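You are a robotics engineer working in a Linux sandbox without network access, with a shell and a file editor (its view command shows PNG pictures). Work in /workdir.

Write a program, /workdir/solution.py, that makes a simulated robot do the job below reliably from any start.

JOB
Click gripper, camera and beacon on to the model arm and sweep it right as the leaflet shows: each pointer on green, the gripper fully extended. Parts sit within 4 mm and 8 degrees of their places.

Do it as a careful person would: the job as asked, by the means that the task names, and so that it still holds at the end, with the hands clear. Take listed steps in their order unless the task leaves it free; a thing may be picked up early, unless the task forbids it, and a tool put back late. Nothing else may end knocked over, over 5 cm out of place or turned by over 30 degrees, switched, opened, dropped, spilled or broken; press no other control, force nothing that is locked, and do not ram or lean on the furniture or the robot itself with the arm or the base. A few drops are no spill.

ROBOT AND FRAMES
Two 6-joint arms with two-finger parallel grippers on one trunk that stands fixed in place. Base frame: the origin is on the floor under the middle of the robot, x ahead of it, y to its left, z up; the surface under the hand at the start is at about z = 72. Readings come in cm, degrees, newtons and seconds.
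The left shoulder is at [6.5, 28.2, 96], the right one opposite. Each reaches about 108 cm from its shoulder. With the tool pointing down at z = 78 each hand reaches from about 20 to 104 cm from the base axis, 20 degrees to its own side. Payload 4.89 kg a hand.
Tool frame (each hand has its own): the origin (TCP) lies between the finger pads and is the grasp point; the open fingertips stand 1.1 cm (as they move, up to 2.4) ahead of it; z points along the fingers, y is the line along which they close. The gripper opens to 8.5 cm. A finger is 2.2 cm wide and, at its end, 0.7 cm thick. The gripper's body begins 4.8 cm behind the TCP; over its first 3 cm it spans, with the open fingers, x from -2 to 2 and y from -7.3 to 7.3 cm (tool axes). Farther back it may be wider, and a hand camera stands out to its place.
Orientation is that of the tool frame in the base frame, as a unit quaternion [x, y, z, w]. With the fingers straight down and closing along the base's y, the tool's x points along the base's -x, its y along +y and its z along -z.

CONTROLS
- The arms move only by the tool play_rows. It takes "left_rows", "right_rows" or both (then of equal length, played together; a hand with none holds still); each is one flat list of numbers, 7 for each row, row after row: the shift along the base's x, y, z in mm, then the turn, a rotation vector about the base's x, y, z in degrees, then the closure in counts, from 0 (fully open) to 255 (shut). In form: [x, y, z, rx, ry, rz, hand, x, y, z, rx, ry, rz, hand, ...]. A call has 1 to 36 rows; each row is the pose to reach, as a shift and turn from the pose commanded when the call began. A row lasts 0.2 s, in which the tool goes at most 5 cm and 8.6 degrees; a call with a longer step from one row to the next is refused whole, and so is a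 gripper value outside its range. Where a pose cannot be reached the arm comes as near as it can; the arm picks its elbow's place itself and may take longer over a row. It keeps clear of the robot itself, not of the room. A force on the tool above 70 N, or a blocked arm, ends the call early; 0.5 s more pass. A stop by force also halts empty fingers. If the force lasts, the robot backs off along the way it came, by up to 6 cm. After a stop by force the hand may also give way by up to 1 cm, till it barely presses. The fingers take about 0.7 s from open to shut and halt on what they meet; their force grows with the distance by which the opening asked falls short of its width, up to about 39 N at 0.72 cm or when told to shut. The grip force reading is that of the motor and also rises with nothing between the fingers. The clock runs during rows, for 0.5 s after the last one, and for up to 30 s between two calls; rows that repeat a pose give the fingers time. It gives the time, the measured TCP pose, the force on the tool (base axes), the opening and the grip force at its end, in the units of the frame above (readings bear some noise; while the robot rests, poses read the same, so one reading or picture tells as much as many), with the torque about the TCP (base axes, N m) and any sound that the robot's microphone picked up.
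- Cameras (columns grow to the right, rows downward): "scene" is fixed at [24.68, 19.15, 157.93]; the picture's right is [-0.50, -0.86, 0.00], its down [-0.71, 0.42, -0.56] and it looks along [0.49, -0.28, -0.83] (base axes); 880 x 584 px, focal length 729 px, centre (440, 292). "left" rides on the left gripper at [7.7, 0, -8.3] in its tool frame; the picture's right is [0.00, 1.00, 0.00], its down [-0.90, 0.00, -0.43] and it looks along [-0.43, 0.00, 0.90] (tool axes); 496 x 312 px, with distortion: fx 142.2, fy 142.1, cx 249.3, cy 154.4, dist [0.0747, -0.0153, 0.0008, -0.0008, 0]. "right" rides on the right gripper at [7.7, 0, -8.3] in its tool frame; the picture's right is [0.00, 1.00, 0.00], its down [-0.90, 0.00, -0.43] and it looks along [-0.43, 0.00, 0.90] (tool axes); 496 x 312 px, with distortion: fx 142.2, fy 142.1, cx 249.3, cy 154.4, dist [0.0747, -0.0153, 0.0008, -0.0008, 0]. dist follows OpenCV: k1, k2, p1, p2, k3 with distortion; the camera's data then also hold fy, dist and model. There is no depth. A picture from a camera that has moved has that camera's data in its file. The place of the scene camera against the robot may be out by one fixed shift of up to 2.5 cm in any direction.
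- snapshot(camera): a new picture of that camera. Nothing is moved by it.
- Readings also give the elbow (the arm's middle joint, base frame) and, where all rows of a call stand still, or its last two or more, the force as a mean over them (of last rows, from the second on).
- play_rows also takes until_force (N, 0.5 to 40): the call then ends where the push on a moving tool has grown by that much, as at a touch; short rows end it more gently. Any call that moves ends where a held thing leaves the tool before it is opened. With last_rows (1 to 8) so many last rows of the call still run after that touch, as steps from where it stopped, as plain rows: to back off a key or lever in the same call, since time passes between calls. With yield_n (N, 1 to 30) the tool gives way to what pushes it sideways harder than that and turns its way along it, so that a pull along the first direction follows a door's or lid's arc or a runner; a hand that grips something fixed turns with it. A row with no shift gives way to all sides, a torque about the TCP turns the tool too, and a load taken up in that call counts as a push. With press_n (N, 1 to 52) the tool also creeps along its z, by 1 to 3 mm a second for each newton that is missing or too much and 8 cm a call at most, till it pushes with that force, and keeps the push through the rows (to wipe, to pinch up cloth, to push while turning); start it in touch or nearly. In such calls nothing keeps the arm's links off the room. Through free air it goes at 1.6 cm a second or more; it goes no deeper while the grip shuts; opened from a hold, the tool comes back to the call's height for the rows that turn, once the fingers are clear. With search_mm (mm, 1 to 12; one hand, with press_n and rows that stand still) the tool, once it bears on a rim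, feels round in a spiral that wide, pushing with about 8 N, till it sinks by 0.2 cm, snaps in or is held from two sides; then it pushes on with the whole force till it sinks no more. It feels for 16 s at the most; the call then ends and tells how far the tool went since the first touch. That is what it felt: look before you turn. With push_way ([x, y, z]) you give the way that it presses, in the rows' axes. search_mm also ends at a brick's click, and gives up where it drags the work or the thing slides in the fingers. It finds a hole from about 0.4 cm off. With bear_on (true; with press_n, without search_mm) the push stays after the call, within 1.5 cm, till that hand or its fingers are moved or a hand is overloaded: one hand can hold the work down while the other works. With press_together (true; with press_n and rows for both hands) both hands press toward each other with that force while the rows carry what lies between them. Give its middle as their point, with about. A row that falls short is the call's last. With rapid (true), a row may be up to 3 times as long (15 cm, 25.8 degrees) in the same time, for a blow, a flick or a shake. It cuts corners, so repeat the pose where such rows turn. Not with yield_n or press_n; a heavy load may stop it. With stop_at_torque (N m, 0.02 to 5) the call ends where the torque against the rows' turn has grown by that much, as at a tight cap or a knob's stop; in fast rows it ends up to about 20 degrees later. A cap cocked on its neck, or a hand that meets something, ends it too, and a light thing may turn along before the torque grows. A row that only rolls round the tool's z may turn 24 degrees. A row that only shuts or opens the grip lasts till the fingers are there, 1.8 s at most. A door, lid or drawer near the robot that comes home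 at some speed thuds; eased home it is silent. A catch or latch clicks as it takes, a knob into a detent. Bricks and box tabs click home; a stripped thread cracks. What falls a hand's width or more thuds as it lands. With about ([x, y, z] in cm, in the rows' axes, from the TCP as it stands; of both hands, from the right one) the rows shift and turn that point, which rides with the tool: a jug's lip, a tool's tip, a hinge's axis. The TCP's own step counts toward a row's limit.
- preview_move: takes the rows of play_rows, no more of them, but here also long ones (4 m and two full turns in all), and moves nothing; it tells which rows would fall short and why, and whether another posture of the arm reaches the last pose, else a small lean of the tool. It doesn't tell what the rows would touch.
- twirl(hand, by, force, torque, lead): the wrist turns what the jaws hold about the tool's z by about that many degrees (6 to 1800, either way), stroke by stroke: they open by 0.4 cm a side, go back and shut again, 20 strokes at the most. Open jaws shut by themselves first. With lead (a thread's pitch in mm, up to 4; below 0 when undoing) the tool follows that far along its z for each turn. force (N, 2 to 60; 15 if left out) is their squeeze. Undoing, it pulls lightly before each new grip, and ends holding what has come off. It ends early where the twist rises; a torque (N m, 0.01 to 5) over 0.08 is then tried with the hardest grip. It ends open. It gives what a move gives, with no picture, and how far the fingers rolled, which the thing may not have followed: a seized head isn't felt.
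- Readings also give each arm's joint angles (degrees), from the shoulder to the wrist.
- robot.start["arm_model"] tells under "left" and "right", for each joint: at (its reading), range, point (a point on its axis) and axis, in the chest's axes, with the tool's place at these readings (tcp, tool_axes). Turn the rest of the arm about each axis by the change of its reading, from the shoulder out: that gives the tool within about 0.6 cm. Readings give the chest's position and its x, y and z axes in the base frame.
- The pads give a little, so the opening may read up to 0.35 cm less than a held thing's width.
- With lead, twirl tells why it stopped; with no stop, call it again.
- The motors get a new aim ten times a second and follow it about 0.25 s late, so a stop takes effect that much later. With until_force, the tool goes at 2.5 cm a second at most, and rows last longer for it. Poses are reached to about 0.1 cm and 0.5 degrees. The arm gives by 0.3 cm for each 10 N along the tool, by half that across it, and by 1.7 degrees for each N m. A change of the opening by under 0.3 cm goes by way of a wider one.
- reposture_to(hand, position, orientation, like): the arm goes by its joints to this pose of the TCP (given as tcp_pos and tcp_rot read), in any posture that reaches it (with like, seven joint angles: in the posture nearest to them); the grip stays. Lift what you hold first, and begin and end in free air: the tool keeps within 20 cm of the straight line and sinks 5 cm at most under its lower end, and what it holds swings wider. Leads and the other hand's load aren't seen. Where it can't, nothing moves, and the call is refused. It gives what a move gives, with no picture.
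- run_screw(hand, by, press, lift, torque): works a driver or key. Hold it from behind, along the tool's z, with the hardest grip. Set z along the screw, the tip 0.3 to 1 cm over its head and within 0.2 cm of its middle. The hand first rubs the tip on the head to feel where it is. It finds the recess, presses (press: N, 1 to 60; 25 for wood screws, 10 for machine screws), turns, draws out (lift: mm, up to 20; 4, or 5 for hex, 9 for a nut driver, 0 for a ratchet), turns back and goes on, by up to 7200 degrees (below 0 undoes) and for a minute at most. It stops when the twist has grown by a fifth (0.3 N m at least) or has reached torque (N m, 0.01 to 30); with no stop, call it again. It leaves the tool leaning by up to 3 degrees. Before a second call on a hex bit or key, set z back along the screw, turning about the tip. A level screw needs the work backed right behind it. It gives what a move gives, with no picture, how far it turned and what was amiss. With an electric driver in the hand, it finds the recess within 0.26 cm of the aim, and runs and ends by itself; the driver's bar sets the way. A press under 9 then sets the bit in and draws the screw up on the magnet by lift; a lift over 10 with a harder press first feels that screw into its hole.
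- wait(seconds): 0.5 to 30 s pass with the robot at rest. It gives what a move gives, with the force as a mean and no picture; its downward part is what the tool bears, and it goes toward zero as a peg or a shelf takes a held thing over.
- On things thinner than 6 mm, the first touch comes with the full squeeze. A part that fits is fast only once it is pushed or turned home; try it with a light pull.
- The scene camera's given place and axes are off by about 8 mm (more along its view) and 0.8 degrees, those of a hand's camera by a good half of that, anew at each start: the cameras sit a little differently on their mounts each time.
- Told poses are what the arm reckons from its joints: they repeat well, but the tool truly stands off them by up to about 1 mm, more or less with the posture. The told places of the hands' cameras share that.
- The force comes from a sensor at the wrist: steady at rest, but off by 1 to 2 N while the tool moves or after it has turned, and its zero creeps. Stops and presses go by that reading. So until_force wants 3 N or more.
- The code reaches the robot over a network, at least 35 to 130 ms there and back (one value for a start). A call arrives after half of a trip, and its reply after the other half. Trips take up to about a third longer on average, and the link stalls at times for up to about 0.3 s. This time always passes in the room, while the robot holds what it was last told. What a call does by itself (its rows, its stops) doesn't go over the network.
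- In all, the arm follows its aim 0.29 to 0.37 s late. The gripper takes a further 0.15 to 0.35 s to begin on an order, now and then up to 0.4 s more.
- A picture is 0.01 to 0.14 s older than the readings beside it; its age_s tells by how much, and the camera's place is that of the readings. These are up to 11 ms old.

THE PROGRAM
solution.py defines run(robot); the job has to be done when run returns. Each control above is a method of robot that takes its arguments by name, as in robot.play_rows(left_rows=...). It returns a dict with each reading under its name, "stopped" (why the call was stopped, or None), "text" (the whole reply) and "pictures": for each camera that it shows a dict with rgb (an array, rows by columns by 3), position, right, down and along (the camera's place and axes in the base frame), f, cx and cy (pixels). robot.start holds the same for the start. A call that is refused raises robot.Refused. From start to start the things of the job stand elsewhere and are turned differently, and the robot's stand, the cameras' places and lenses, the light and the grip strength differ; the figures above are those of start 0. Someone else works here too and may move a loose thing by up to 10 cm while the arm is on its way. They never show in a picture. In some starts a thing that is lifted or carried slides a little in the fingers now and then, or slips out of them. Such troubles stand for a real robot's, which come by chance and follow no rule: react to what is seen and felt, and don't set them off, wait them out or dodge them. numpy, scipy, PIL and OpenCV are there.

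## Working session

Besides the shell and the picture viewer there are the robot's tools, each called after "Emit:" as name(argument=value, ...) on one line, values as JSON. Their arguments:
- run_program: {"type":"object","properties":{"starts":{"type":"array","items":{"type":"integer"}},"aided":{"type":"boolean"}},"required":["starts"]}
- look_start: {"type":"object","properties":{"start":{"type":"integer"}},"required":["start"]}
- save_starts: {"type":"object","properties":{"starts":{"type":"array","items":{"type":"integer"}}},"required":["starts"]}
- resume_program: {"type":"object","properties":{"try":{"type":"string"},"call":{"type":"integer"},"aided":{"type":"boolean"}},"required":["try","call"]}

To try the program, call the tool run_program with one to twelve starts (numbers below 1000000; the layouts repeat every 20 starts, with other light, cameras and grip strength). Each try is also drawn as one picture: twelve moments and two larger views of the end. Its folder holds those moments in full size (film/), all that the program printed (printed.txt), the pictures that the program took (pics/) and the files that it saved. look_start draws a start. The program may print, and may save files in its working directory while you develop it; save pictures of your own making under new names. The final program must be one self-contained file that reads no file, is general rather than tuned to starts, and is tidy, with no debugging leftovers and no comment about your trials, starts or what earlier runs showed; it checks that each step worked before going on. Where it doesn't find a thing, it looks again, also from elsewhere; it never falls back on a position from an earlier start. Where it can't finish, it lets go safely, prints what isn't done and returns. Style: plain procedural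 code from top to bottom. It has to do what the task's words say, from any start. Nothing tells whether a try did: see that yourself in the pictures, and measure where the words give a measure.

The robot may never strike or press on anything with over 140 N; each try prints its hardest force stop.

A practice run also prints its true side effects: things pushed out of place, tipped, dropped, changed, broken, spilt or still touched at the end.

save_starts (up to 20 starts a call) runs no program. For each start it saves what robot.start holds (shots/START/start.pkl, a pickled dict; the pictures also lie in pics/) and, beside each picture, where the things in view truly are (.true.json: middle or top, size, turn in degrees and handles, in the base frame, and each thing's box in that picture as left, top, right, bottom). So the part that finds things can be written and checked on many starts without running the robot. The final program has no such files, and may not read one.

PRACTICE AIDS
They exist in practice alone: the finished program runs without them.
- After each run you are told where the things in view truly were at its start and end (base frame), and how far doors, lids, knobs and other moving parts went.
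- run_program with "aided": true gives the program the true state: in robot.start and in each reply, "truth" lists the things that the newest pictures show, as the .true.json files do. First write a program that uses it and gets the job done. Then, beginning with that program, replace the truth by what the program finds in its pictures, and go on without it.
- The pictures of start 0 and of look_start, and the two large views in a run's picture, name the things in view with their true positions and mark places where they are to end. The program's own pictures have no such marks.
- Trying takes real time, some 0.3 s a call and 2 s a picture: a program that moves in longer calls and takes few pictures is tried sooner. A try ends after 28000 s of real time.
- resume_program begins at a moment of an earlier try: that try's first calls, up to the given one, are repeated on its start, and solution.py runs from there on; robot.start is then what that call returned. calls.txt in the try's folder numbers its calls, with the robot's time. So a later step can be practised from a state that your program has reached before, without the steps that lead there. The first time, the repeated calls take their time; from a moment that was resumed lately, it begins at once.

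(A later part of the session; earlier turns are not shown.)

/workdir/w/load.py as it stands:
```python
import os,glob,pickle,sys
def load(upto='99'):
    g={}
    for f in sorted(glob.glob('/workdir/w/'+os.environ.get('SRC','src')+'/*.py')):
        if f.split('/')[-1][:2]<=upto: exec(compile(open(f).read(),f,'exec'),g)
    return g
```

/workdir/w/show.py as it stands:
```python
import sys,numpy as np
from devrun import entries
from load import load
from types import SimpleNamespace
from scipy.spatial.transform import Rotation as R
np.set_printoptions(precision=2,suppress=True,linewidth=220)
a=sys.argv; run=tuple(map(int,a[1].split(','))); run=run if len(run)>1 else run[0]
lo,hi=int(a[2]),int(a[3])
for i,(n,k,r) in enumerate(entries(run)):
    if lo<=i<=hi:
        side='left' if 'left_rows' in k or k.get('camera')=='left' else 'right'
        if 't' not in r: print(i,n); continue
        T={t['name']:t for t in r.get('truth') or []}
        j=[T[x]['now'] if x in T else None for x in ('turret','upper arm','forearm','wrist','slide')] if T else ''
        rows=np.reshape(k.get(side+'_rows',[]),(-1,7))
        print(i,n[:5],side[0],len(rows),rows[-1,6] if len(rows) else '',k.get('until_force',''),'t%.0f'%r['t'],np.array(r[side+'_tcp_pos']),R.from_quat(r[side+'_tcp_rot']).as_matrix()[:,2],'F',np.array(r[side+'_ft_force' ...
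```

Emit:
run_program(starts=[216,213,214,220,221,222,223,224,226,227,228,229])

```text
start 216: the program ran to its end; ended at 622 s after 258 calls; force stops 0; side effects: none; picture: runs/034_start216/film.png
truly, at the start (base frame, cm): beacon middle [76.5, 23.7, 73.9], turned -138.0 degrees; model gripper middle [63.2, 7.6, 74.2], turned 41.0 degrees; model camera middle [65.2, 24.9, 73.9], turned -174.0 degrees; parts block middle [62.1, 23.2, 72.6], turned -58.0 degrees; turret middle [77.5, -3.7, 81.0], turned to -45.0 degrees (shut -45.0, open 0.0); upper arm middle [82.8, 1.6, 82.5], turned to -90.0 degrees (shut -90.0, open 45.0); slide middle [90.2, 9.0, 86.9], slid to -0.0 (shut 0.0, open 3.0); wrist middle [90.8, 9.6, 84.7], turned to 90.0 degrees (shut -30.0, open 90.0); forearm middle [89.0, 7.8, 82.5], turned to -0.0 degrees (shut 0.0, open 110.0)
truly, at the end (base frame, cm): beacon middle [72.7, 0.8, 75.1], turned -166.0 degrees; model gripper middle [77.5, -23.4, 93.1], turned 0.0 degrees; model camera middle [77.5, -18.3, 97.6], turned -180.0 degrees; slide middle [77.5, -20.8, 93.7], slid to 3.0 (shut 0.0, open 3.0); wrist middle [77.5, -16.1, 95.9], turned to 44.0 degrees (shut -30.0, open 90.0); parts block middle [62.1, 23.2, 72.6], turned -58.0 degrees; forearm middle [77.5, -12.2, 94.9], turned to 45.9 degrees (shut 0.0, open 110.0); upper arm middle [77.5, -5.7, 89.7], turned to 15.5 degrees (shut -90.0, open 45.0)
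truly, parts that move: turret turns from -45 (shut) to 0 (open) degrees: -45 at the start, -45 to -0 on the way, -0 at the end; upper arm turns from -90 (shut) to 45 (open) degrees: -90 at the start, -90 to 15.5 on the way, 15.5 at the end; slide slides from 0 (shut) to 30 (open) mm: -0 at the start, -0 to 30 on the way, 30 at the end; wrist turns from -30 (shut) to 90 (open) degrees: 90 at the start, 44 to 90 on the way, 44 at the end; forearm turns from 0 (shut) to 110 (open) degrees: -0 at the start, -0 to 46.3 on the way, 45.9 at the end
[46] pick gripper True left w 2.96 3.01 tilt8
   [54]  snap
[74] pick camera True left w 2.17 2.2 tilt12
   [81]  snap
[102] pick beacon True left w 2.13 2.13 tilt4
   [110]  snap
[134] turret l [ 0.1  0.1  0.3 89.9 -0. ]
[152] elbow l [-0.   0.2 46.5 89.8 -0. ]
[170] wrist l [ 0.2  0.2 45.7 45.6  0.1]
[206] shoulder r [ -0.9 104.7  45.6  44.9  -0.1]
[216] stroke slide right 3.4 op [2.34, 2.34] dF [0, 4, 4, 6, 0, 1]
[224] slide r [  0.3 105.6  45.9  43.7   3. ]
[258] end [77.48 -3.77 72.02] [  0.34 105.62  45.69  43.91   2.91] ['gripper', 'camera', 'beacon'] cpu 36
Done.

start 213: the program ran to its end; ended at 1293 s after 543 calls; force stops 0; side effects: none; picture: runs/034_start213/film.png
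truly, at the start (base frame, cm): beacon middle [83.1, 29.2, 73.9], turned -36.0 degrees; model gripper middle [60.6, 2.2, 74.2], turned 97.0 degrees; model camera middle [78.5, 19.9, 73.9], turned -79.0 degrees; turret middle [77.5, 1.3, 81.0], turned to -45.0 degrees (shut -45.0, open 0.0); parts block middle [73.5, 27.3, 72.6], turned -90.0 degrees; upper arm middle [82.8, 6.6, 82.5], turned to -90.0 degrees (shut -90.0, open 45.0)
truly, at the end (base frame, cm): beacon middle [72.7, 5.8, 75.1], turned -20.0 degrees; model gripper middle [77.4, -18.3, 93.5], turned 180.0 degrees; model camera middle [77.4, -13.1, 97.9], turned 0.0 degrees; slide middle [77.4, -15.7, 94.2], slid to 3.0 (shut 0.0, open 3.0); wrist middle [77.4, -10.9, 96.2], turned to 44.4 degrees (shut -30.0, open 90.0); forearm middle [77.5, -7.1, 95.1], turned to 44.3 degrees (shut 0.0, open 110.0); parts block middle [73.5, 27.3, 72.6], turned -90.0 degrees
truly, parts that move: turret turns from -45 (shut) to 0 (open) degrees: -45 at the start, -45 to 0 on the way, -0.3 at the end; upper arm turns from -90 (shut) to 45 (open) degrees: -90 at the start, -90 to 15.3 on the way, 15.3 at the end; slide slides from 0 (shut) to 30 (open) mm: -0 at the start, -0 to 30 on the way, 30 at the end; wrist turns from -30 (shut) to 90 (open) degrees: 90 at the start, 44.4 to 90 on the way, 44.4 at the end; forearm turns from 0 (shut) to 110 (open) degrees: -0 at the start, -0 to 45 on the way, 44.3 at the end
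[46] pick gripper True left w 2.96 2.99 tilt4
   [55]  snap
[76] pick camera True left w 2.17 2.21 tilt8
   [84]  snap
[104] pick beacon True left w 2.13 2.16 tilt4
   [105] 13 (left hand): the held thing left the tool; the comma 
[105]   travel failed left [72.53  5.71 80.73] [73.63  7.32 80.63]
[125]   not at [73.7   7.28 72.02]
[132]   on seat? beacon False 0.03
[149] survey [107.27  17.36  85.59]
[174]   not at [79.2  20.4  71.94]
[191] survey [107.16  17.    85.61]
[215]   not at [79.2  20.4  71.96]
[221]   not at [51.6  35.2  71.96]
[237] survey [107.16  17.    85.58]
[263]   not at [79.2  20.4  71.93]
[269]   not at [52.   33.2  71.93]
Stopped: the beacon is nowhere to be seen
[270] end [77.31  1.18 71.93] [-45.2   -0.72   0.63  89.62   0.05] ['gripper', 'camera'] cpu 33
[286] survey [107.16  17.    85.58]
[292]   not at [79.2  20.4  71.93]
[300]   on seat? beacon False 0.03
[316] survey [107.16  16.99  85.61]
[342] pick beacon True left w 2.13 2.29 tilt120
[348] set_down [72.   18.6  73.13]
[365] set_down [73.91 16.   73.11]
[365] shift beacon True left [74.01 16.09 73.13]
[378] pick beacon True left w 2.13 2.08 tilt47
   [390]  snap
[390] push 0.0 left [ 0.09 -0.08  0.26] Fz [2.8, 4.1, 4.5, 1.0, 1.3, 4.0] F [-0.7  1.1  4. ]
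[415] turret l [ 0.2 -0.1  0.1 90.5  0.1]
[433] elbow l [-0.3  1.  45.9 89.5 -0. ]
[450] wrist l [-0.5  0.9 44.4 45.7  0.1]
[473] shoulder l [  0.1 104.1  44.3  45.5   0. ]
[500] stroke slide right 3.4 op [2.37, 2.37] dF [2, 4, 3, 5, 0, 0]
[508] slide r [ -0.2 105.5  44.1  44.2   3. ]
[543] end [77.49  1.38 72.08] [ -0.35 105.42  44.25  44.     2.94] ['gripper', 'camera', 'beacon'] cpu 84
Done.

start 214: the program ran to its end; ended at 658 s after 265 calls; force stops 0; side effects: none; picture: runs/034_start214/film.png
truly, at the start (base frame, cm): beacon middle [53.5, 21.9, 73.9], turned 48.0 degrees; model gripper middle [59.9, 9.6, 74.2], turned -139.0 degrees; model camera middle [73.0, 13.2, 73.9], turned -20.0 degrees; turret middle [72.5, -3.7, 81.0], turned to -45.0 degrees (shut -45.0, open 0.0); upper arm middle [77.8, 1.6, 82.5], turned to -90.0 degrees (shut -90.0, open 45.0); parts block middle [72.6, 19.3, 72.6], turned -121.0 degrees; slide middle [85.2, 9.0, 86.9], slid to -0.0 (shut 0.0, open 3.0); wrist middle [85.8, 9.6, 84.7], turned to 90.0 degrees (shut -30.0, open 90.0); forearm middle [84.0, 7.8, 82.5], turned to -0.0 degrees (shut 0.0, open 110.0); arm leaflet middle [93.1, 15.0, 85.3], turned -82.0 degrees
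truly, at the end (base frame, cm): beacon middle [67.7, 0.8, 75.1], turned 77.0 degrees; model gripper middle [72.5, -23.3, 93.1], turned -180.0 degrees; model camera middle [72.5, -18.2, 97.6], turned -180.0 degrees; slide middle [72.5, -20.8, 93.8], slid to 3.0 (shut 0.0, open 3.0); wrist middle [72.5, -16.0, 95.9], turned to 43.9 degrees (shut -30.0, open 90.0); forearm middle [72.5, -12.2, 94.9], turned to 46.0 degrees (shut 0.0, open 110.0); upper arm middle [72.5, -5.7, 89.8], turned to 15.2 degrees (shut -90.0, open 45.0)
truly, parts that move: turret turns from -45 (shut) to 0 (open) degrees: -45 at the start, -45 to 0 on the way, -0 at the end; upper arm turns from -90 (shut) to 45 (open) degrees: -90 at the start, -90 to 15.2 on the way, 15.2 at the end; slide slides from 0 (shut) to 30 (open) mm: -0 at the start, -0 to 30 on the way, 30 at the end; wrist turns from -30 (shut) to 90 (open) degrees: 90 at the start, 43.9 to 90 on the way, 43.9 at the end; forearm turns from 0 (shut) to 110 (open) degrees: -0 at the start, -0 to 46.7 on the way, 46 at the end
[45] pick gripper True left w 2.96 3.0 tilt0
   [55]  snap
[76] pick camera True left w 2.17 2.18 tilt0
   [86]  snap
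[108] pick beacon True left w 2.13 2.15 tilt4
   [117]  snap
[141] turret l [ 0.2 -0.   0.3 90.2  0.1]
[160] elbow l [ 0.2  0.4 46.8 89.6 -0.1]
[177] wrist l [ 0.3  0.2 46.  45.1  0. ]
[215] shoulder r [ -1.8 104.   46.   45.4  -0.1]
[225] stroke slide right 3.4 op [2.38, 2.38] dF [0, 3, 3, 7, 0, 0]
[232] slide r [ -0.1 105.1  46.   43.9   2.9]
[265] end [72.58 -3.75 71.99] [  0.01 105.16  46.07  43.59   2.9 ] ['gripper', 'camera', 'beacon'] cpu 39
Done.

start 220: the program ran to its end; ended at 646 s after 262 calls; force stops 0; side effects: none; picture: runs/034_start220/film.png
truly, at the start (base frame, cm): beacon middle [61.7, 14.3, 73.9], turned -30.0 degrees; model gripper middle [62.5, 3.1, 74.2], turned -49.0 degrees; model camera middle [77.6, 5.2, 73.9], turned 107.0 degrees; turret middle [72.5, -13.7, 81.0], turned to -45.0 degrees (shut -45.0, open 0.0); upper arm middle [77.8, -8.4, 82.5], turned to -90.0 degrees (shut -90.0, open 45.0); slide middle [85.2, -1.0, 86.9], slid to -0.0 (shut 0.0, open 3.0); forearm middle [84.0, -2.2, 82.5], turned to -0.0 degrees (shut 0.0, open 110.0); wrist middle [85.8, -0.4, 84.7], turned to 90.0 degrees (shut -30.0, open 90.0); parts block middle [74.6, 2.9, 72.6], turned -75.0 degrees; arm leaflet middle [96.9, 9.8, 85.3], turned -75.0 degrees
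truly, at the end (base frame, cm): beacon middle [67.7, -9.2, 75.1], turned -87.0 degrees; model gripper middle [72.5, -33.2, 93.4], turned 0.0 degrees; model camera middle [72.5, -28.1, 97.9], turned 180.0 degrees; wrist middle [72.5, -25.9, 96.1], turned to 44.9 degrees (shut -30.0, open 90.0); slide middle [72.5, -30.7, 94.1], slid to 3.0 (shut 0.0, open 3.0); forearm middle [72.5, -22.1, 95.1], turned to 44.5 degrees (shut 0.0, open 110.0); upper arm middle [72.5, -15.7, 89.8], turned to 15.3 degrees (shut -90.0, open 45.0); turret middle [72.5, -13.7, 81.0], turned to 0.0 degrees (shut -45.0, open 0.0)
truly, parts that move: turret turns from -45 (shut) to 0 (open) degrees: -45 at the start, -45 to 0 on the way, 0 at the end; upper arm turns from -90 (shut) to 45 (open) degrees: -90 at the start, -90 to 15.3 on the way, 15.3 at the end; slide slides from 0 (shut) to 30 (open) mm: -0 at the start, -0 to 30 on the way, 30 at the end; forearm turns from 0 (shut) to 110 (open) degrees: -0 at the start, -0 to 45.7 on the way, 44.5 at the end; wrist turns from -30 (shut) to 90 (open) degrees: 90 at the start, 44.9 to 90 on the way, 44.9 at the end
[44] pick gripper True left w 2.96 3.0 tilt8
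   [53]  snap
[90] pick camera True right w 2.17 2.21 tilt8
   [99]  snap
[120] pick beacon True right w 2.13 2.15 tilt4
   [129]  snap
[155] turret r [-0.4 -0.2  0.4 89.   0. ]
[174] elbow r [-0.3  0.7 46.  88.7 -0. ]
[193] wrist r [-0.1  0.4 44.4 46.   0.1]
[214] shoulder r [ -0.9 104.3  44.1  45.8   0. ]
[224] stroke slide right 3.4 op [2.38, 2.38] dF [1, 3, 4, 7, 0, 0]
[230] slide r [  0.2 105.3  44.4  44.8   3. ]
[262] end [ 72.56 -13.67  71.97] [ -0.01 105.45  44.17  44.65   2.96] ['gripper', 'camera', 'beacon'] cpu 38
Done.

start 221: the program ran to its end; ended at 761 s after 291 calls; force stops 0; side effects: none; picture: runs/034_start221/film.png
truly, at the start (base frame, cm): beacon middle [76.1, 21.6, 73.9], turned 85.0 degrees; model gripper middle [63.3, 12.9, 74.2], turned 27.0 degrees; model camera middle [71.2, 26.0, 73.9], turned -16.0 degrees; turret middle [67.5, 1.3, 81.0], turned to -45.0 degrees (shut -45.0, open 0.0); upper arm middle [72.8, 6.6, 82.5], turned to -90.0 degrees (shut -90.0, open 45.0); parts block middle [63.5, 27.3, 72.6], turned -90.0 degrees; slide middle [80.2, 14.0, 86.9], slid to -0.0 (shut 0.0, open 3.0); forearm middle [79.0, 12.8, 82.5], turned to -0.0 degrees (shut 0.0, open 110.0); wrist middle [80.8, 14.6, 84.7], turned to 90.0 degrees (shut -30.0, open 90.0)
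truly, at the end (base frame, cm): beacon middle [62.7, 5.8, 75.1], turned 81.0 degrees; model gripper middle [67.5, -18.2, 93.6], turned -180.0 degrees; model camera middle [67.5, -13.0, 97.9], turned -180.0 degrees; slide middle [67.5, -15.7, 94.2], slid to 3.0 (shut 0.0, open 3.0); wrist middle [67.5, -10.8, 96.2], turned to 44.4 degrees (shut -30.0, open 90.0); forearm middle [67.5, -7.1, 95.1], turned to 44.5 degrees (shut 0.0, open 110.0); parts block middle [63.5, 27.3, 72.6], turned -90.0 degrees; upper arm middle [67.5, -0.7, 89.8], turned to 15.1 degrees (shut -90.0, open 45.0); turret middle [67.5, 1.3, 81.0], turned to -0.0 degrees (shut -45.0, open 0.0)
truly, parts that move: turret turns from -45 (shut) to 0 (open) degrees: -45 at the start, -45 to 0 on the way, -0 at the end; upper arm turns from -90 (shut) to 45 (open) degrees: -90 at the start, -90 to 15.1 on the way, 15.1 at the end; slide slides from 0 (shut) to 30 (open) mm: -0 at the start, -0 to 30 on the way, 30 at the end; forearm turns from 0 (shut) to 110 (open) degrees: -0 at the start, -0 to 45.5 on the way, 44.5 at the end; wrist turns from -30 (shut) to 90 (open) degrees: 90 at the start, 44.4 to 90 on the way, 44.4 at the end
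[48] pick gripper True left w 2.15 2.2 tilt0
   [59]  snap
[59] push 0.0 left [ 0.02 -0.01 -0.1 ] Fz [0.6, 5.7, 0.2, 3.8, 3.4] F [-0.8  0.6  3.4]
[80] pick camera True left w 2.17 2.2 tilt4
[83]   hold [0.03 0.   0.14] 0.0 [82.41 16.28 87.45]
   [89]  snap
[112] pick beacon True left w 2.13 2.16 tilt4
   [121]  snap
[148] turret l [-0.2 -0.2  0.1 89.   0.1]
[166] elbow l [ 0.2  0.  45.7 88.3 -0.1]
[183] wrist l [ 0.   0.2 44.1 45.3  0.1]
[220] shoulder l [  0.3 104.2  44.3  45.6   0.1]
[250] stroke slide right 3.4 op [2.4, 2.4] dF [2, 4, 5, 6, 0, 1]
[258] slide r [  0.1 104.8  44.6  44.3   3. ]
[291] end [67.49  1.26 72.  ] [ -0.09 105.11  44.53  44.11   2.9 ] ['gripper', 'camera', 'beacon'] cpu 44
Done.

start 222: the program ran to its end; ended at 656 s after 262 calls; force stops 0; side effects: none; picture: runs/034_start222/film.png
truly, at the start (base frame, cm): beacon middle [76.1, 17.7, 73.9], turned -165.0 degrees; model gripper middle [83.4, 10.4, 74.2], turned 97.0 degrees; model camera middle [64.8, 10.6, 73.9], turned 53.0 degrees; parts block middle [62.7, 17.1, 72.6], turned -87.0 degrees; upper arm middle [82.8, 1.6, 82.5], turned to -90.0 degrees (shut -90.0, open 45.0); slide middle [90.2, 9.0, 86.9], slid to -0.0 (shut 0.0, open 3.0); turret middle [77.5, -3.7, 81.0], turned to -45.0 degrees (shut -45.0, open 0.0); wrist middle [90.8, 9.6, 84.7], turned to 90.0 degrees (shut -30.0, open 90.0); forearm middle [89.0, 7.8, 82.5], turned to -0.0 degrees (shut 0.0, open 110.0)
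truly, at the end (base frame, cm): beacon middle [72.7, 0.8, 75.1], turned -106.0 degrees; model gripper middle [77.3, -22.9, 93.3], turned 179.0 degrees; model camera middle [77.3, -17.9, 97.9], turned -1.0 degrees; slide middle [77.3, -20.4, 94.1], slid to 3.0 (shut 0.0, open 3.0); wrist middle [77.3, -15.7, 96.2], turned to 47.1 degrees (shut -30.0, open 90.0); forearm middle [77.4, -11.9, 95.2], turned to 44.6 degrees (shut 0.0, open 110.0); parts block middle [62.7, 17.1, 72.6], turned -87.0 degrees; upper arm middle [77.5, -5.6, 89.8], turned to 14.3 degrees (shut -90.0, open 45.0)
truly, parts that move: upper arm turns from -90 (shut) to 45 (open) degrees: -90 at the start, -90 to 14.3 on the way, 14.3 at the end; slide slides from 0 (shut) to 30 (open) mm: -0 at the start, -0 to 30 on the way, 30 at the end; turret turns from -45 (shut) to 0 (open) degrees: -45 at the start, -45 to 0 on the way, -0.7 at the end; wrist turns from -30 (shut) to 90 (open) degrees: 90 at the start, 47.1 to 90 on the way, 47.1 at the end; forearm turns from 0 (shut) to 110 (open) degrees: -0 at the start, -0 to 45.7 on the way, 44.6 at the end
[46] pick gripper True left w 2.96 3.0 tilt25
   [55]  snap
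[77] pick camera True left w 2.17 2.2 tilt12
   [86]  snap
[107] pick beacon True left w 2.13 2.16 tilt4
   [116]  snap
[140] turret l [-0.1 -0.1  0.3 89.3  0. ]
[158] elbow l [-0.1  0.3 45.9 89.  -0. ]
[175] wrist l [ 0.1  0.3 44.3 47.4  0.1]
[213] shoulder r [ -2.8 103.6  44.1  47.6  -0. ]
[223] stroke slide right 3.4 op [2.4, 2.4] dF [0, 3, 4, 6, 1, 0]
[231] slide r [ -0.6 104.3  44.6  46.9   2.9]
[262] end [77.35 -3.72 72.03] [ -0.69 104.24  44.64  46.88   2.94] ['gripper', 'camera', 'beacon'] cpu 41
Done.

start 223: the program ran to its end; ended at 661 s after 268 calls; force stops 0; side effects: none; picture: runs/034_start223/film.png
truly, at the start (base frame, cm): beacon middle [77.3, 15.2, 73.9], turned -132.0 degrees; model gripper middle [62.9, -0.3, 74.2], turned 5.0 degrees; model camera middle [74.3, 10.2, 73.9], turned -150.0 degrees; turret middle [72.5, -13.7, 81.0], turned to -45.0 degrees (shut -45.0, open 0.0); upper arm middle [77.8, -8.4, 82.5], turned to -90.0 degrees (shut -90.0, open 45.0); slide middle [85.2, -1.0, 86.9], slid to -0.0 (shut 0.0, open 3.0); forearm middle [84.0, -2.2, 82.5], turned to -0.0 degrees (shut 0.0, open 110.0); wrist middle [85.8, -0.4, 84.7], turned to 90.0 degrees (shut -30.0, open 90.0); parts block middle [68.5, 12.3, 72.6], turned -90.0 degrees
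truly, at the end (base frame, cm): beacon middle [67.7, -9.2, 75.1], turned 102.0 degrees; model gripper middle [72.4, -33.4, 93.0], turned 0.0 degrees; model camera middle [72.5, -28.3, 97.5], turned 180.0 degrees; wrist middle [72.5, -26.1, 95.8], turned to 44.0 degrees (shut -30.0, open 90.0); slide middle [72.5, -30.9, 93.7], slid to 3.0 (shut 0.0, open 3.0); forearm middle [72.5, -22.3, 94.9], turned to 45.7 degrees (shut 0.0, open 110.0); upper arm middle [72.5, -15.8, 89.7], turned to 15.9 degrees (shut -90.0, open 45.0); turret middle [72.5, -13.7, 81.0], turned to -0.2 degrees (shut -45.0, open 0.0); parts block middle [68.5, 12.3, 72.6], turned -90.0 degrees
truly, parts that move: turret turns from -45 (shut) to 0 (open) degrees: -45 at the start, -45 to 0 on the way, -0.2 at the end; upper arm turns from -90 (shut) to 45 (open) degrees: -90 at the start, -90 to 15.9 on the way, 15.9 at the end; slide slides from 0 (shut) to 30 (open) mm: -0 at the start, -0 to 30 on the way, 30 at the end; forearm turns from 0 (shut) to 110 (open) degrees: -0 at the start, -0 to 46.8 on the way, 45.7 at the end; wrist turns from -30 (shut) to 90 (open) degrees: 90 at the start, 44 to 90 on the way, 44 at the end
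[45] pick gripper True left w 2.96 3.0 tilt8
   [54]  snap
[93] pick camera True right w 2.17 2.2 tilt8
   [102]  snap
[125] pick beacon True left w 2.13 2.16 tilt4
   [135]  snap
[159] turret l [-0.1 -0.2  0.2 90.   0. ]
[179] elbow l [ 0.1 -0.1 47.2 89.7 -0. ]
[196] wrist l [-0.   0.1 46.  44.5  0.1]
[218] shoulder r [ -1.3 104.8  45.5  45.3  -0. ]
[228] stroke slide right 3.4 op [2.36, 2.36] dF [0, 4, 4, 6, 0, 0]
[237] slide r [ -0.3 105.8  45.8  43.8   2.9]
[268] end [ 72.48 -13.72  72.04] [ -0.21 105.7   45.68  43.57   2.93] ['gripper', 'camera', 'beacon'] cpu 41
Done.

start 224: the program ran to its end; ended at 646 s after 263 calls; force stops 0; side effects: none; picture: runs/034_start224/film.png
truly, at the start (base frame, cm): beacon middle [70.3, 19.6, 74.1], turned -115.0 degrees; model gripper middle [68.7, -0.7, 74.2], turned 49.0 degrees; model camera middle [75.0, 7.4, 73.9], turned -88.0 degrees; turret middle [72.5, -13.7, 81.0], turned to -45.0 degrees (shut -45.0, open 0.0); upper arm middle [77.8, -8.4, 82.5], turned to -90.0 degrees (shut -90.0, open 45.0); parts block middle [69.0, 16.9, 72.6], turned -115.0 degrees; forearm middle [84.0, -2.2, 82.5], turned to -0.0 degrees (shut 0.0, open 110.0); slide middle [85.2, -1.0, 86.9], slid to -0.0 (shut 0.0, open 3.0); wrist middle [85.8, -0.4, 84.7], turned to 90.0 degrees (shut -30.0, open 90.0)
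truly, at the end (base frame, cm): beacon middle [67.7, -9.2, 75.1], turned 156.0 degrees; model gripper middle [72.5, -33.5, 92.9], turned 180.0 degrees; model camera middle [72.5, -28.4, 97.4], turned 0.0 degrees; wrist middle [72.5, -26.2, 95.7], turned to 43.3 degrees (shut -30.0, open 90.0); slide middle [72.5, -31.0, 93.6], slid to 3.0 (shut 0.0, open 3.0); forearm middle [72.5, -22.3, 94.8], turned to 46.4 degrees (shut 0.0, open 110.0); upper arm middle [72.5, -15.8, 89.7], turned to 15.9 degrees (shut -90.0, open 45.0); turret middle [72.5, -13.7, 81.0], turned to -0.0 degrees (shut -45.0, open 0.0); parts block middle [69.0, 16.9, 72.6], turned -115.0 degrees
truly, parts that move: turret turns from -45 (shut) to 0 (open) degrees: -45 at the start, -45 to -0 on the way, -0 at the end; upper arm turns from -90 (shut) to 45 (open) degrees: -90 at the start, -90 to 15.9 on the way, 15.9 at the end; forearm turns from 0 (shut) to 110 (open) degrees: -0 at the start, -0 to 46.8 on the way, 46.4 at the end; slide slides from 0 (shut) to 30 (open) mm: -0 at the start, -0 to 30 on the way, 30 at the end; wrist turns from -30 (shut) to 90 (open) degrees: 90 at the start, 43.3 to 90 on the way, 43.3 at the end
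[45] pick gripper True left w 2.96 3.0 tilt8
   [55]  snap
[76] pick camera True left w 2.17 2.21 tilt12
   [84]  snap
[104] pick beacon True left w 2.13 2.16 tilt4
   [113]  snap
[138] turret l [ 0.2  0.1  0.  90.1  0.1]
[157] elbow l [ 0.   0.1 47.1 89.2 -0.1]
[176] wrist l [ 0.3  0.1 46.4 44.2  0.1]
[213] shoulder r [ -1.2 105.2  45.8  44.8  -0. ]
[223] stroke slide right 3.4 op [2.41, 2.35] dF [0, 3, 4, 6, 0, 0]
[231] slide r [ -0.  105.8  46.5  43.2   3. ]
[263] end [ 72.43 -13.81  72.01] [  0.13 105.49  46.71  43.3    3.  ] ['gripper', 'camera', 'beacon'] cpu 40
Done.

start 226: the program ran to its end; ended at 702 s after 275 calls; force stops 0; side effects: none; picture: runs/034_start226/film.png
truly, at the start (base frame, cm): beacon middle [91.8, 21.6, 73.9], turned 26.0 degrees; model gripper middle [65.5, 7.8, 74.2], turned -165.0 degrees; model camera middle [72.5, 26.4, 73.9], turned 145.0 degrees; turret middle [77.5, -3.7, 81.0], turned to -45.0 degrees (shut -45.0, open 0.0); upper arm middle [82.8, 1.6, 82.5], turned to -90.0 degrees (shut -90.0, open 45.0); parts block middle [68.5, 26.8, 72.6], turned -103.0 degrees; slide middle [90.2, 9.0, 86.9], slid to -0.0 (shut 0.0, open 3.0); forearm middle [89.0, 7.8, 82.5], turned to -0.0 degrees (shut 0.0, open 110.0); wrist middle [90.8, 9.6, 84.7], turned to 90.0 degrees (shut -30.0, open 90.0)
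truly, at the end (base frame, cm): beacon middle [72.7, 0.8, 75.1], turned 29.0 degrees; model gripper middle [77.4, -23.1, 94.4], turned 180.0 degrees; model camera middle [77.4, -17.6, 98.5], turned 180.0 degrees; slide middle [77.4, -20.5, 94.9], slid to 3.0 (shut 0.0, open 3.0); wrist middle [77.4, -15.5, 96.6], turned to 42.3 degrees (shut -30.0, open 90.0); forearm middle [77.4, -11.8, 95.3], turned to 44.0 degrees (shut 0.0, open 110.0); parts block middle [68.5, 26.8, 72.6], turned -103.0 degrees; upper arm middle [77.5, -5.5, 89.8], turned to 14.0 degrees (shut -90.0, open 45.0)
truly, parts that move: turret turns from -45 (shut) to 0 (open) degrees: -45 at the start, -45 to 0 on the way, -0.4 at the end; upper arm turns from -90 (shut) to 45 (open) degrees: -90 at the start, -90 to 14 on the way, 14 at the end; slide slides from 0 (shut) to 30 (open) mm: -0 at the start, -0 to 30 on the way, 30 at the end; forearm turns from 0 (shut) to 110 (open) degrees: -0 at the start, -0 to 45.8 on the way, 44 at the end; wrist turns from -30 (shut) to 90 (open) degrees: 90 at the start, 42.3 to 90 on the way, 42.3 at the end
[44] pick gripper True left w 2.96 2.99 tilt8
   [53]  snap
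[75] pick camera True left w 2.17 2.2 tilt12
   [83]  snap
[105] pick beacon True left w 2.13 2.12 tilt4
   [115]  snap
[115] push 0.0 left [-0.13  0.07  0.17] Fz [0.9, 5.1, -0.8, 0.4, 4.6] F [-3.6  1.9  4.6]
[139] turret l [ 0.2 -0.   0.1 90.4  0.1]
[157] elbow l [ 0.2  0.6 46.4 89.6 -0. ]
[174]   model 0.8102652766754462 3 0.81 [77.51 -3.71 71.93] [-0.03  0.68 44.02 49.9   0.07]
[189] wrist l [ 0.   0.4 43.7 43.5  0.1]
[226] shoulder r [ -2.9 103.3  43.7  42.4  -0. ]
[236] stroke slide right 3.4 op [2.38, 2.38] dF [1, 3, 3, 5, 0, 0]
[242] slide r [  0.1 104.   44.2  42.1   2.9]
[275] end [77.52 -3.57 71.93] [ -0.28 104.53  43.57  41.98   2.91] ['gripper', 'camera', 'beacon'] cpu 46
Done.

start 227: the program ran to its end; ended at 674 s after 273 calls; force stops 0; side effects: none; picture: runs/034_start227/film.png
truly, at the start (base frame, cm): beacon middle [78.6, 12.3, 73.9], turned 128.0 degrees; model gripper middle [71.3, -8.6, 74.2], turned -149.0 degrees; model camera middle [67.8, 8.5, 73.9], turned 66.0 degrees; turret middle [67.5, -18.7, 81.0], turned to -45.0 degrees (shut -45.0, open 0.0); upper arm middle [72.8, -13.4, 82.5], turned to -90.0 degrees (shut -90.0, open 45.0); parts block middle [63.5, 7.3, 72.6], turned -90.0 degrees; slide middle [80.2, -6.0, 86.9], slid to -0.0 (shut 0.0, open 3.0); forearm middle [79.0, -7.2, 82.5], turned to -0.0 degrees (shut 0.0, open 110.0); wrist middle [80.8, -5.4, 84.7], turned to 90.0 degrees (shut -30.0, open 90.0)
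truly, at the end (base frame, cm): beacon middle [62.7, -14.2, 75.1], turned -20.0 degrees; model gripper middle [67.5, -38.2, 93.1], turned 0.0 degrees; model camera middle [67.5, -33.2, 97.7], turned 0.0 degrees; wrist middle [67.5, -31.0, 96.0], turned to 45.1 degrees (shut -30.0, open 90.0); forearm middle [67.5, -27.1, 95.0], turned to 45.3 degrees (shut 0.0, open 110.0); slide middle [67.5, -35.7, 93.9], slid to 3.0 (shut 0.0, open 3.0); upper arm middle [67.5, -20.7, 89.8], turned to 15.2 degrees (shut -90.0, open 45.0); turret middle [67.5, -18.7, 81.0], turned to -0.0 degrees (shut -45.0, open 0.0); parts block middle [63.5, 7.3, 72.6], turned -90.0 degrees
truly, parts that move: turret turns from -45 (shut) to 0 (open) degrees: -45 at the start, -45 to 0 on the way, -0 at the end; upper arm turns from -90 (shut) to 45 (open) degrees: -90 at the start, -90 to 15.2 on the way, 15.2 at the end; slide slides from 0 (shut) to 30 (open) mm: -0 at the start, -0 to 30 on the way, 30 at the end; forearm turns from 0 (shut) to 110 (open) degrees: -0 at the start, -0 to 46.7 on the way, 45.3 at the end; wrist turns from -30 (shut) to 90 (open) degrees: 90 at the start, 45.1 to 90 on the way, 45.1 at the end
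[45] pick gripper True left w 2.15 2.21 tilt25
[48]   hold [0.09 0.   0.13] 0.0 [80.11 -6.11 90.48]
   [54]  snap
[76] pick camera True left w 2.17 2.21 tilt4
[79]   hold [-0.07  0.    0.34] 0.2 [82.38 -3.89 87.15]
   [85]  snap
[108] pick beacon True left w 2.13 2.12 tilt4
   [117]  snap
[143] turret l [-0.  -0.2  0.4 88.3  0. ]
[163] elbow l [-0.1 -0.1 47.4 88.1  0. ]
[181] wrist l [ 0.1  0.2 45.6 45.4  0.1]
[220] shoulder r [ -2.  104.1  45.5  46.1   0.1]
[232] stroke slide right 3.4 op [2.39, 2.39] dF [0, 3, 3, 6, 0, 1]
[241] slide r [  0.  105.   45.4  45.1   3. ]
[273] end [ 67.52 -18.79  72.06] [  0.1  105.    45.46  45.34   3.  ] ['gripper', 'camera', 'beacon'] cpu 41
Done.

start 228: the program ran to its end; ended at 750 s after 299 calls; force stops 0; side effects: none; picture: runs/034_start228/film.png
truly, at the start (base frame, cm): beacon middle [66.6, 30.2, 73.9], turned 115.0 degrees; model gripper middle [60.1, -3.5, 74.2], turned -148.0 degrees; model camera middle [63.3, 18.7, 73.9], turned 44.0 degrees; turret middle [72.5, -8.7, 81.0], turned to -45.0 degrees (shut -45.0, open 0.0); parts block middle [68.5, 17.3, 72.6], turned -90.0 degrees; upper arm middle [77.8, -3.4, 82.5], turned to -90.0 degrees (shut -90.0, open 45.0); slide middle [85.2, 4.0, 86.9], slid to -0.0 (shut 0.0, open 3.0); wrist middle [85.8, 4.6, 84.7], turned to 90.0 degrees (shut -30.0, open 90.0); arm leaflet middle [97.5, 15.6, 85.3], turned -102.0 degrees; forearm middle [84.0, 2.8, 82.5], turned to -0.0 degrees (shut 0.0, open 110.0)
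truly, at the end (base frame, cm): beacon middle [67.7, -4.2, 75.1], turned 104.0 degrees; model gripper middle [72.4, -28.4, 93.2], turned 180.0 degrees; model camera middle [72.4, -23.3, 97.6], turned 180.0 degrees; slide middle [72.4, -25.9, 93.8], slid to 3.0 (shut 0.0, open 3.0); wrist middle [72.4, -21.1, 95.9], turned to 43.3 degrees (shut -30.0, open 90.0); forearm middle [72.5, -17.3, 94.9], turned to 45.7 degrees (shut 0.0, open 110.0); upper arm middle [72.5, -10.7, 89.7], turned to 15.7 degrees (shut -90.0, open 45.0); turret middle [72.5, -8.7, 81.0], turned to -0.3 degrees (shut -45.0, open 0.0); parts block middle [68.5, 17.3, 72.6], turned -90.0 degrees
truly, parts that move: turret turns from -45 (shut) to 0 (open) degrees: -45 at the start, -45 to 0 on the way, -0.3 at the end; upper arm turns from -90 (shut) to 45 (open) degrees: -90 at the start, -90 to 15.7 on the way, 15.7 at the end; slide slides from 0 (shut) to 30 (open) mm: -0 at the start, -0 to 30 on the way, 30 at the end; wrist turns from -30 (shut) to 90 (open) degrees: 90 at the start, 43.3 to 90 on the way, 43.3 at the end; forearm turns from 0 (shut) to 110 (open) degrees: -0 at the start, -0 to 46.4 on the way, 45.7 at the end
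[44] pick gripper True left w 2.96 3.0 tilt4
   [54]  snap
[75] pick camera True left w 2.17 2.2 tilt4
[78]   hold [0.04 0.   0.27] -0.2 [87.27  6.12 87.2 ]
   [84]  snap
[105] pick beacon True left w 2.13 2.16 tilt4
   [108]  snap
   [109] 4 (left hand): the held thing left the tool; the comman 
[123]   not at [67.73 -4.2  71.86]
[130]   on seat? beacon True 0.69
   [138]  pop
[138] pick beacon True left w 2.13 2.12 tilt4
   [147]  snap
[173] turret l [-0.  -0.   0.2 89.4  0.1]
[191] elbow l [-0.   0.  46.8 89.  -0. ]
[208] wrist l [-0.1  0.  45.7 45.1  0.1]
[248] shoulder r [ -1.9 104.3  45.4  44.9  -0.1]
[258] stroke slide right 3.4 op [2.36, 2.36] dF [0, 3, 4, 6, 0, 0]
[266] slide r [ -0.4 106.1  45.2  43.1   2.9]
[299] end [72.58 -8.62 71.97] [ -0.3  105.96  45.26  43.16   2.9 ] ['gripper', 'camera', 'beacon'] cpu 47
Done.

start 229: the program ran to its end; ended at 790 s after 314 calls; force stops 0; side effects: none; picture: runs/034_start229/film.png
truly, at the start (base frame, cm): beacon middle [84.1, 8.8, 73.9], turned 59.0 degrees; model gripper middle [62.8, 1.7, 74.2], turned -14.0 degrees; model camera middle [75.1, 7.7, 73.9], turned 153.0 degrees; turret middle [72.5, -13.7, 81.0], turned to -45.0 degrees (shut -45.0, open 0.0); upper arm middle [77.8, -8.4, 82.5], turned to -90.0 degrees (shut -90.0, open 45.0); slide middle [85.2, -1.0, 86.9], slid to -0.0 (shut 0.0, open 3.0); forearm middle [84.0, -2.2, 82.5], turned to -0.0 degrees (shut 0.0, open 110.0); wrist middle [85.8, -0.4, 84.7], turned to 90.0 degrees (shut -30.0, open 90.0); parts block middle [68.5, 12.3, 72.6], turned -90.0 degrees
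truly, at the end (base frame, cm): beacon middle [67.7, -9.2, 75.1], turned 30.0 degrees; model gripper middle [72.4, -33.3, 93.0], turned 0.0 degrees; model camera middle [72.4, -28.3, 97.6], turned 0.0 degrees; wrist middle [72.4, -26.1, 95.9], turned to 45.4 degrees (shut -30.0, open 90.0); slide middle [72.4, -30.8, 93.7], slid to 3.0 (shut 0.0, open 3.0); forearm middle [72.5, -22.2, 95.0], turned to 45.1 degrees (shut 0.0, open 110.0); upper arm middle [72.5, -15.7, 89.7], turned to 15.7 degrees (shut -90.0, open 45.0); turret middle [72.5, -13.7, 81.0], turned to -0.3 degrees (shut -45.0, open 0.0); parts block middle [68.5, 12.3, 72.6], turned -90.0 degrees
truly, parts that move: turret turns from -45 (shut) to 0 (open) degrees: -45 at the start, -45 to -0 on the way, -0.3 at the end; upper arm turns from -90 (shut) to 45 (open) degrees: -90 at the start, -90 to 15.7 on the way, 15.7 at the end; slide slides from 0 (shut) to 30 (open) mm: -0 at the start, -0 to 30 on the way, 30 at the end; forearm turns from 0 (shut) to 110 (open) degrees: -0 at the start, -0 to 46.3 on the way, 45.1 at the end; wrist turns from -30 (shut) to 90 (open) degrees: 90 at the start, 45.4 to 90 on the way, 45.4 at the end
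[45] pick gripper True left w 2.96 3.0 tilt8
   [54]  snap
[91] pick camera True right w 2.17 1.48 tilt8
   [96] 1 (right hand): the held thing left the tool; the comma 
[96]   travel failed right [70.    0.13 79.43] [73.43  1.81 82.18]
[96] set_down [70.   -0.   72.08]
[116] pick camera True left w 2.17 2.2 tilt35
[119]   hold [-0.08  0.   -0.1 ] 0.0 [70.08 -0.06 75.69]
   [120] 14 (left hand): the force on the tool changed by as muc 
[122] set_down [70.   -0.   72.08]
[137] pick camera True right w 2.17 2.2 tilt12
[140]   hold [0.07 0.   0.23] -0.2 [87.44  1.27 87.32]
   [146]  snap
[167] pick beacon True right w 2.13 2.13 tilt12
   [176]  snap
[202] turret r [ 0.2  0.1  0.  89.4  0.1]
[222] elbow r [ 0.2 -0.2 47.2 88.7 -0. ]
[241] wrist r [ 0.1  0.2 45.5 45.9  0.2]
[263] shoulder r [ -1.5 104.4  44.9  46.1   0.1]
[273] stroke slide right 3.4 op [2.39, 2.39] dF [0, 4, 4, 6, 1, 0]
[281] slide r [ -0.3 106.   44.8  45.3   2.9]
[314] end [ 72.37 -13.65  71.99] [ -0.09 105.48  45.24  44.98   2.88] ['gripper', 'camera', 'beacon'] cpu 54
Done.
```

```bash
cd /workdir/w; python show.py 34,228 103 112 | cut -c1-220; echo; python show.py 34,213 102 108 | cut -c1-220; python show.py 34,213 336 343 | cut -c1-220; echo; python show.py 34,229 88 98 | cut -c1-220;  python show.py 34,229 114 124 | cut -c1-220; cat sheet.py; cat replay.py; cat rp.py
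```

```text
103 snapshot
104 play_ l 4 253.0  t226 [66.39 30.25 76.06] [ 0.08 -0.03 -1.  ] F [-0.2  0.1  0.6] M [-0.02 -0.01  0.02] 2.16 42.7   
105 play_ l 9 253.0  t229 [66.37 30.24 79.61] [ 0.08 -0.03 -1.  ] F [0.4 0.2 0. ] M [-0.02  0.07 -0.01] 2.16 43.0   
106 play_ l 17 253.0  t233 [67.52 -4.25 80.61] [ 0.06 -0.04 -1.  ] F [0.1 0.2 0.2] M [-0.03  0.04  0.01] 2.16 42.5   
107 snapshot
108 play_ l 7 253.0  t235 [67.63 -4.13 79.25] [ 0.06 -0.04 -1.  ] F [-2.3  4.2 12. ] M [0.01 0.03 0.  ] 0.0 32.8  snap 
109 play_ l 6 253.0  t237 [67.57 -4.22 79.4 ] [ 0.06 -0.04 -1.  ] F [0.  0.4 0.4] M [-0.05  0.02  0.01] 0.0 35.0 stopped in row 4 (left hand): the held t  
110 play_ l 4 0.0  t238 [67.33 -3.95 81.47] [ 0.1  -0.06 -0.99] F [ 0.2  0.1 -0.8] M [-0.01  0.02  0.  ] 8.52 0.1   
111 snapshot
112 play_ l 26 0.0  t245 [67.86 -1.08 87.35] [-0.14 -0.4  -0.91] F [3.5 0.9 2.7] M [ 0.04  0.38 -0.17] 8.52 0.2   

102 snapshot
103 play_ l 4 253.0  t224 [82.91 29.15 76.06] [ 0.07 -0.01 -1.  ] F [ 0.3 -0.7  0.2] M [0.1  0.06 0.02] 2.16 43.6   
104 play_ l 9 253.0  t227 [82.88 29.14 79.62] [ 0.07 -0.01 -1.  ] F [ 0.2 -0.7 -0.9] M [0.09 0.02 0.  ] 2.16 43.4   
105 play_ l 13 253.0  t230 [73.63  7.32 80.63] [ 0.06 -0.03 -1.  ] F [-1.2 -1.1 -0.2] M [ 0.16 -0.17  0.  ] 0.0 33.1 stopped in row 13 (left hand): the held   
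106 play_ l 4 0.0  t231 [73.43  7.64 81.66] [ 0.1  -0.05 -0.99] F [-1.1 -1.2 -0.8] M [ 0.18 -0.18  0.02] 8.53 0.0   
107 snapshot
108 play_ l 26 0.0  t238 [70.32  6.52 88.51] [ 0.3   0.33 -0.9 ] F [-3.1 -0.8 -2.2] M [ 0.26 -0.54 -0.14] 8.53 0.0   
336 play_ l 26 142.0  t724 [76.41 18.72 79.53] [ 0.61  0.43 -0.67] F [-3.4 -0.1 -2.4] M [ 0.15 -0.6  -0.21] 3.8 0.0   
337 play_ l 10 142.0  t727 [76.1  17.84 77.28] [ 0.65  0.53 -0.55] F [-4.  -0.7 -2.2] M [ 0.24 -0.6  -0.25] 3.8 0.1   
338 snapshot
339 play_ l 12 142.0 6 t730 [79.34 20.58 74.57] [ 0.65  0.53 -0.55] F [ 0.2 -0.3 -0.6] M [ 0.05 -0.04  0.03] 3.8 0.1   
340 snapshot
341 play_ l 4 253.0  t733 [79.34 20.58 74.57] [ 0.65  0.53 -0.55] F [ 0.3 -0.1 -0.6] M [ 0.05 -0.03  0.03] 2.29 43.6   
342 play_ l 9 253.0  t735 [79.32 20.57 78.  ] [ 0.65  0.53 -0.55] F [ 0.1 -0.2 -0.6] M [ 0.05 -0.03  0.01] 2.29 44.1   
343 play_ l 26 253.0  t742 [72.28 18.3  84.32] [ 0.   -0.5  -0.87] F [ 2.6 -0.5  0.5] M [ 0.12  0.39 -0.14] 2.29 44.1   

88 play_ r 12 141.0 6 t205 [75.07  7.76 75.84] [ 0.06  0.12 -0.99] F [-0.2  1.   0.9] M [-0.16 -0.05 -0.01] 3.84 0.1   
89 snapshot
90 play_ r 4 253.0  t207 [75.06  7.75 75.84] [ 0.06  0.12 -0.99] F [-0.1  1.2  0.8] M [-0.18 -0.02 -0.02] 2.2 43.6   
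91 play_ r 9 253.0  t210 [75.07  7.76 79.31] [ 0.06  0.12 -0.99] F [ 0.6  0.2 -1.6] M [-0.01  0.07 -0.01] 1.48 43.6   
92 play_ r 16 253.0  t214 [87.16  1.23 91.47] [ 0.09  0.09 -0.99] F [ 0.1  1.3 -0.8] M [-0.18 -0.03 -0.03] 1.48 43.8   
93 snapshot
94 play_ r 5 253.0  t216 [87.17  1.24 93.43] [ 0.09  0.09 -0.99] F [ 0.2  1.5 -1. ] M [-0.2   0.01 -0.03] 1.48 43.6   
95 play_ r 26 253.0  t223 [73.44  1.81 82.16] [ 0.02 -0.09 -1.  ] F [ 5.4  3.9 -3.5] M [-0.53  0.61 -0.13] 0.0 35.3   
96 play_ r 7 253.0  t223 [73.43  1.81 82.18] [ 0.02 -0.09 -1.  ] F [ 5.4  4.  -4. ] M [-0.54  0.58 -0.14] 0.0 35.6 stopped in row 1 (right hand): the held   
97 play_ r 4 0.0  t225 [73.11  2.08 80.86] [ 0.06 -0.1  -0.99] F [ 5.5  3.7 -3.2] M [-0.49  0.59 -0.17] 8.51 0.1   
98 snapshot
114 snapshot
115 play_ l 4 253.0  t270 [74.12  6.44 74.54] [ 0.18 -0.81 -0.56] F [ 0.3 -0.1 -0.3] M [-0.05  0.01 -0.03] 2.2 43.5   
116 play_ l 9 253.0  t272 [74.14  6.42 78.08] [ 0.18 -0.81 -0.56] F [-0.3 -0.3 -1.1] M [-0.09 -0.05  0.01] 2.2 43.7   
117 play_ l 26 253.0  t278 [71.92  2.68 78.07] [ 0.06 -0.67 -0.74] F [ 1.7 -0.4 -1. ] M [ 0.03  0.23 -0.28] 2.2 43.7   
118 play_ l 14 253.0  t282 [70.08  1.39 78.57] [ 0.   -0.57 -0.82] F [ 2.4 -1.9 -2.1] M [ 0.14  0.36 -0.35] 2.2 43.7   
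119 snapshot
120 play_ l 14 253.0 5 t286 [70.11  1.38 74.98] [ 0.   -0.57 -0.82] F [ 0.1 -0.1  1.1] M [ 0.01 -0.02  0.02] 2.2 44.0 stopped in row 14 (left hand): the force  
121 play_ l 4 140.0  t288 [70.1   1.38 74.98] [ 0.   -0.57 -0.82] F [-0.3  0.1  0.5] M [ 0.01 -0.03  0.03] 3.88 0.0   
122 play_ l 8 140.0  t290 [70.15  4.24 79.08] [ 0.   -0.58 -0.82] F [-0.3 -0.1 -0.7] M [-0.06 -0.06  0.02] 3.88 0.1   
123 play_ l 5 0.0  t292 [70.16  2.73 80.35] [ 0.   -0.45 -0.89] F [-0.4  0.1 -0.2] M [-0.05 -0.04  0.02] 8.51 0.1   
124 snapshot
import sys,glob,os
from PIL import Image,ImageDraw
d=sys.argv[1]; lo,hi=int(sys.argv[2]),int(sys.argv[3]); out=sys.argv[4]; sc=float(sys.argv[5]) if len(sys.argv)>5 else .7
fs=sorted(glob.glob(d+'/pics/*.png'),key=lambda f:int(os.path.basename(f).split('_')[0]))
fs=[f for f in fs if lo<=int(os.path.basename(f).split('_')[0])<=hi and 'scene' not in f]
w,h=int(496*sc),int(312*sc); cols=max(1,1760//w)
W=Image.new('RGB',(w*cols,h*((len(fs)+cols-1)//cols)))
for k,f in enumerate(fs):
    i=Image.open(f).convert('RGB').resize((w,h),Image.BICUBIC); ImageDraw.Draw(i).text((3,3),os.path.basename(f)[:-4],fill=(255,0,0)); W.paste(i,((k%cols)*w,(k//cols)*h))
W.save(out); print(len(fs))
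from rp import *
import hooks,sys
a=tuple(map(int,sys.argv[1].split(','))); a=a if len(a)>1 else a[0]
g=load('99'); rp=Replay(a,int(sys.argv[2]) if len(sys.argv)>2 else 10**9); hooks.install(g,rp,False)
try: g['run'](rp)
except End as e: print(e)
from load import load
from devrun import *
from types import SimpleNamespace
from mont import mont
import cv2
np.set_printoptions(precision=2,suppress=True,linewidth=200)
def overlay(G,v,solids,n,k=3,box=None,reach=2,centre=None):
    e=G.find_edges(v,solids,n,reach)
    im=np.clip(v.image*200,0,255).astype(np.uint8); im=cv2.resize(im,None,fx=k,fy=k,interpolation=cv2.INTER_CUBIC)
    if e is not None:
        for q in G.pixels_of(v,e.points): cv2.circle(im,tuple(int(c*k) for c in q),0,(255,255,0),-1)
        for q,w,o in zip(e.pixels,e.weight,e.offset): cv2.circle(im,tuple(int(c*k) for c in q),1 if k>3 else 0,(255,0,255) if w>.3 and abs(o)<.7 else (0,200,255) if w<=.3 else (255,0,0),-1)
    if box:
        c=centre if centre is not None else np.median(e.pixels,0) if e is not None else (248,156)
        c=np.clip(np.array(c).astype(int),(box//2,box//2),(496-box//2,312-box//2)); im=im[(c[1]-box//2)*k:(c[1]+box//2)*k,(c[0]-box//2)*k:(c[0]+box//2)*k]
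    return im
def watch(g,keep):
    fit0=g['fit']
    def fit(views,bodies,frames_at,backdrops,spread,reaches):
        r=fit0(views,bodies,frames_at,backdrops,spread,reaches)
        keep.append(SimpleNamespace(views=views,n=sum(map(len,bodies)),change=r[0],match=r[1],solids=[g['placed'](zip(frames_at(r[0],v),bodies))+b for v,b in zip(views,backdrops)]))
        return r
    g['fit']=fit
```

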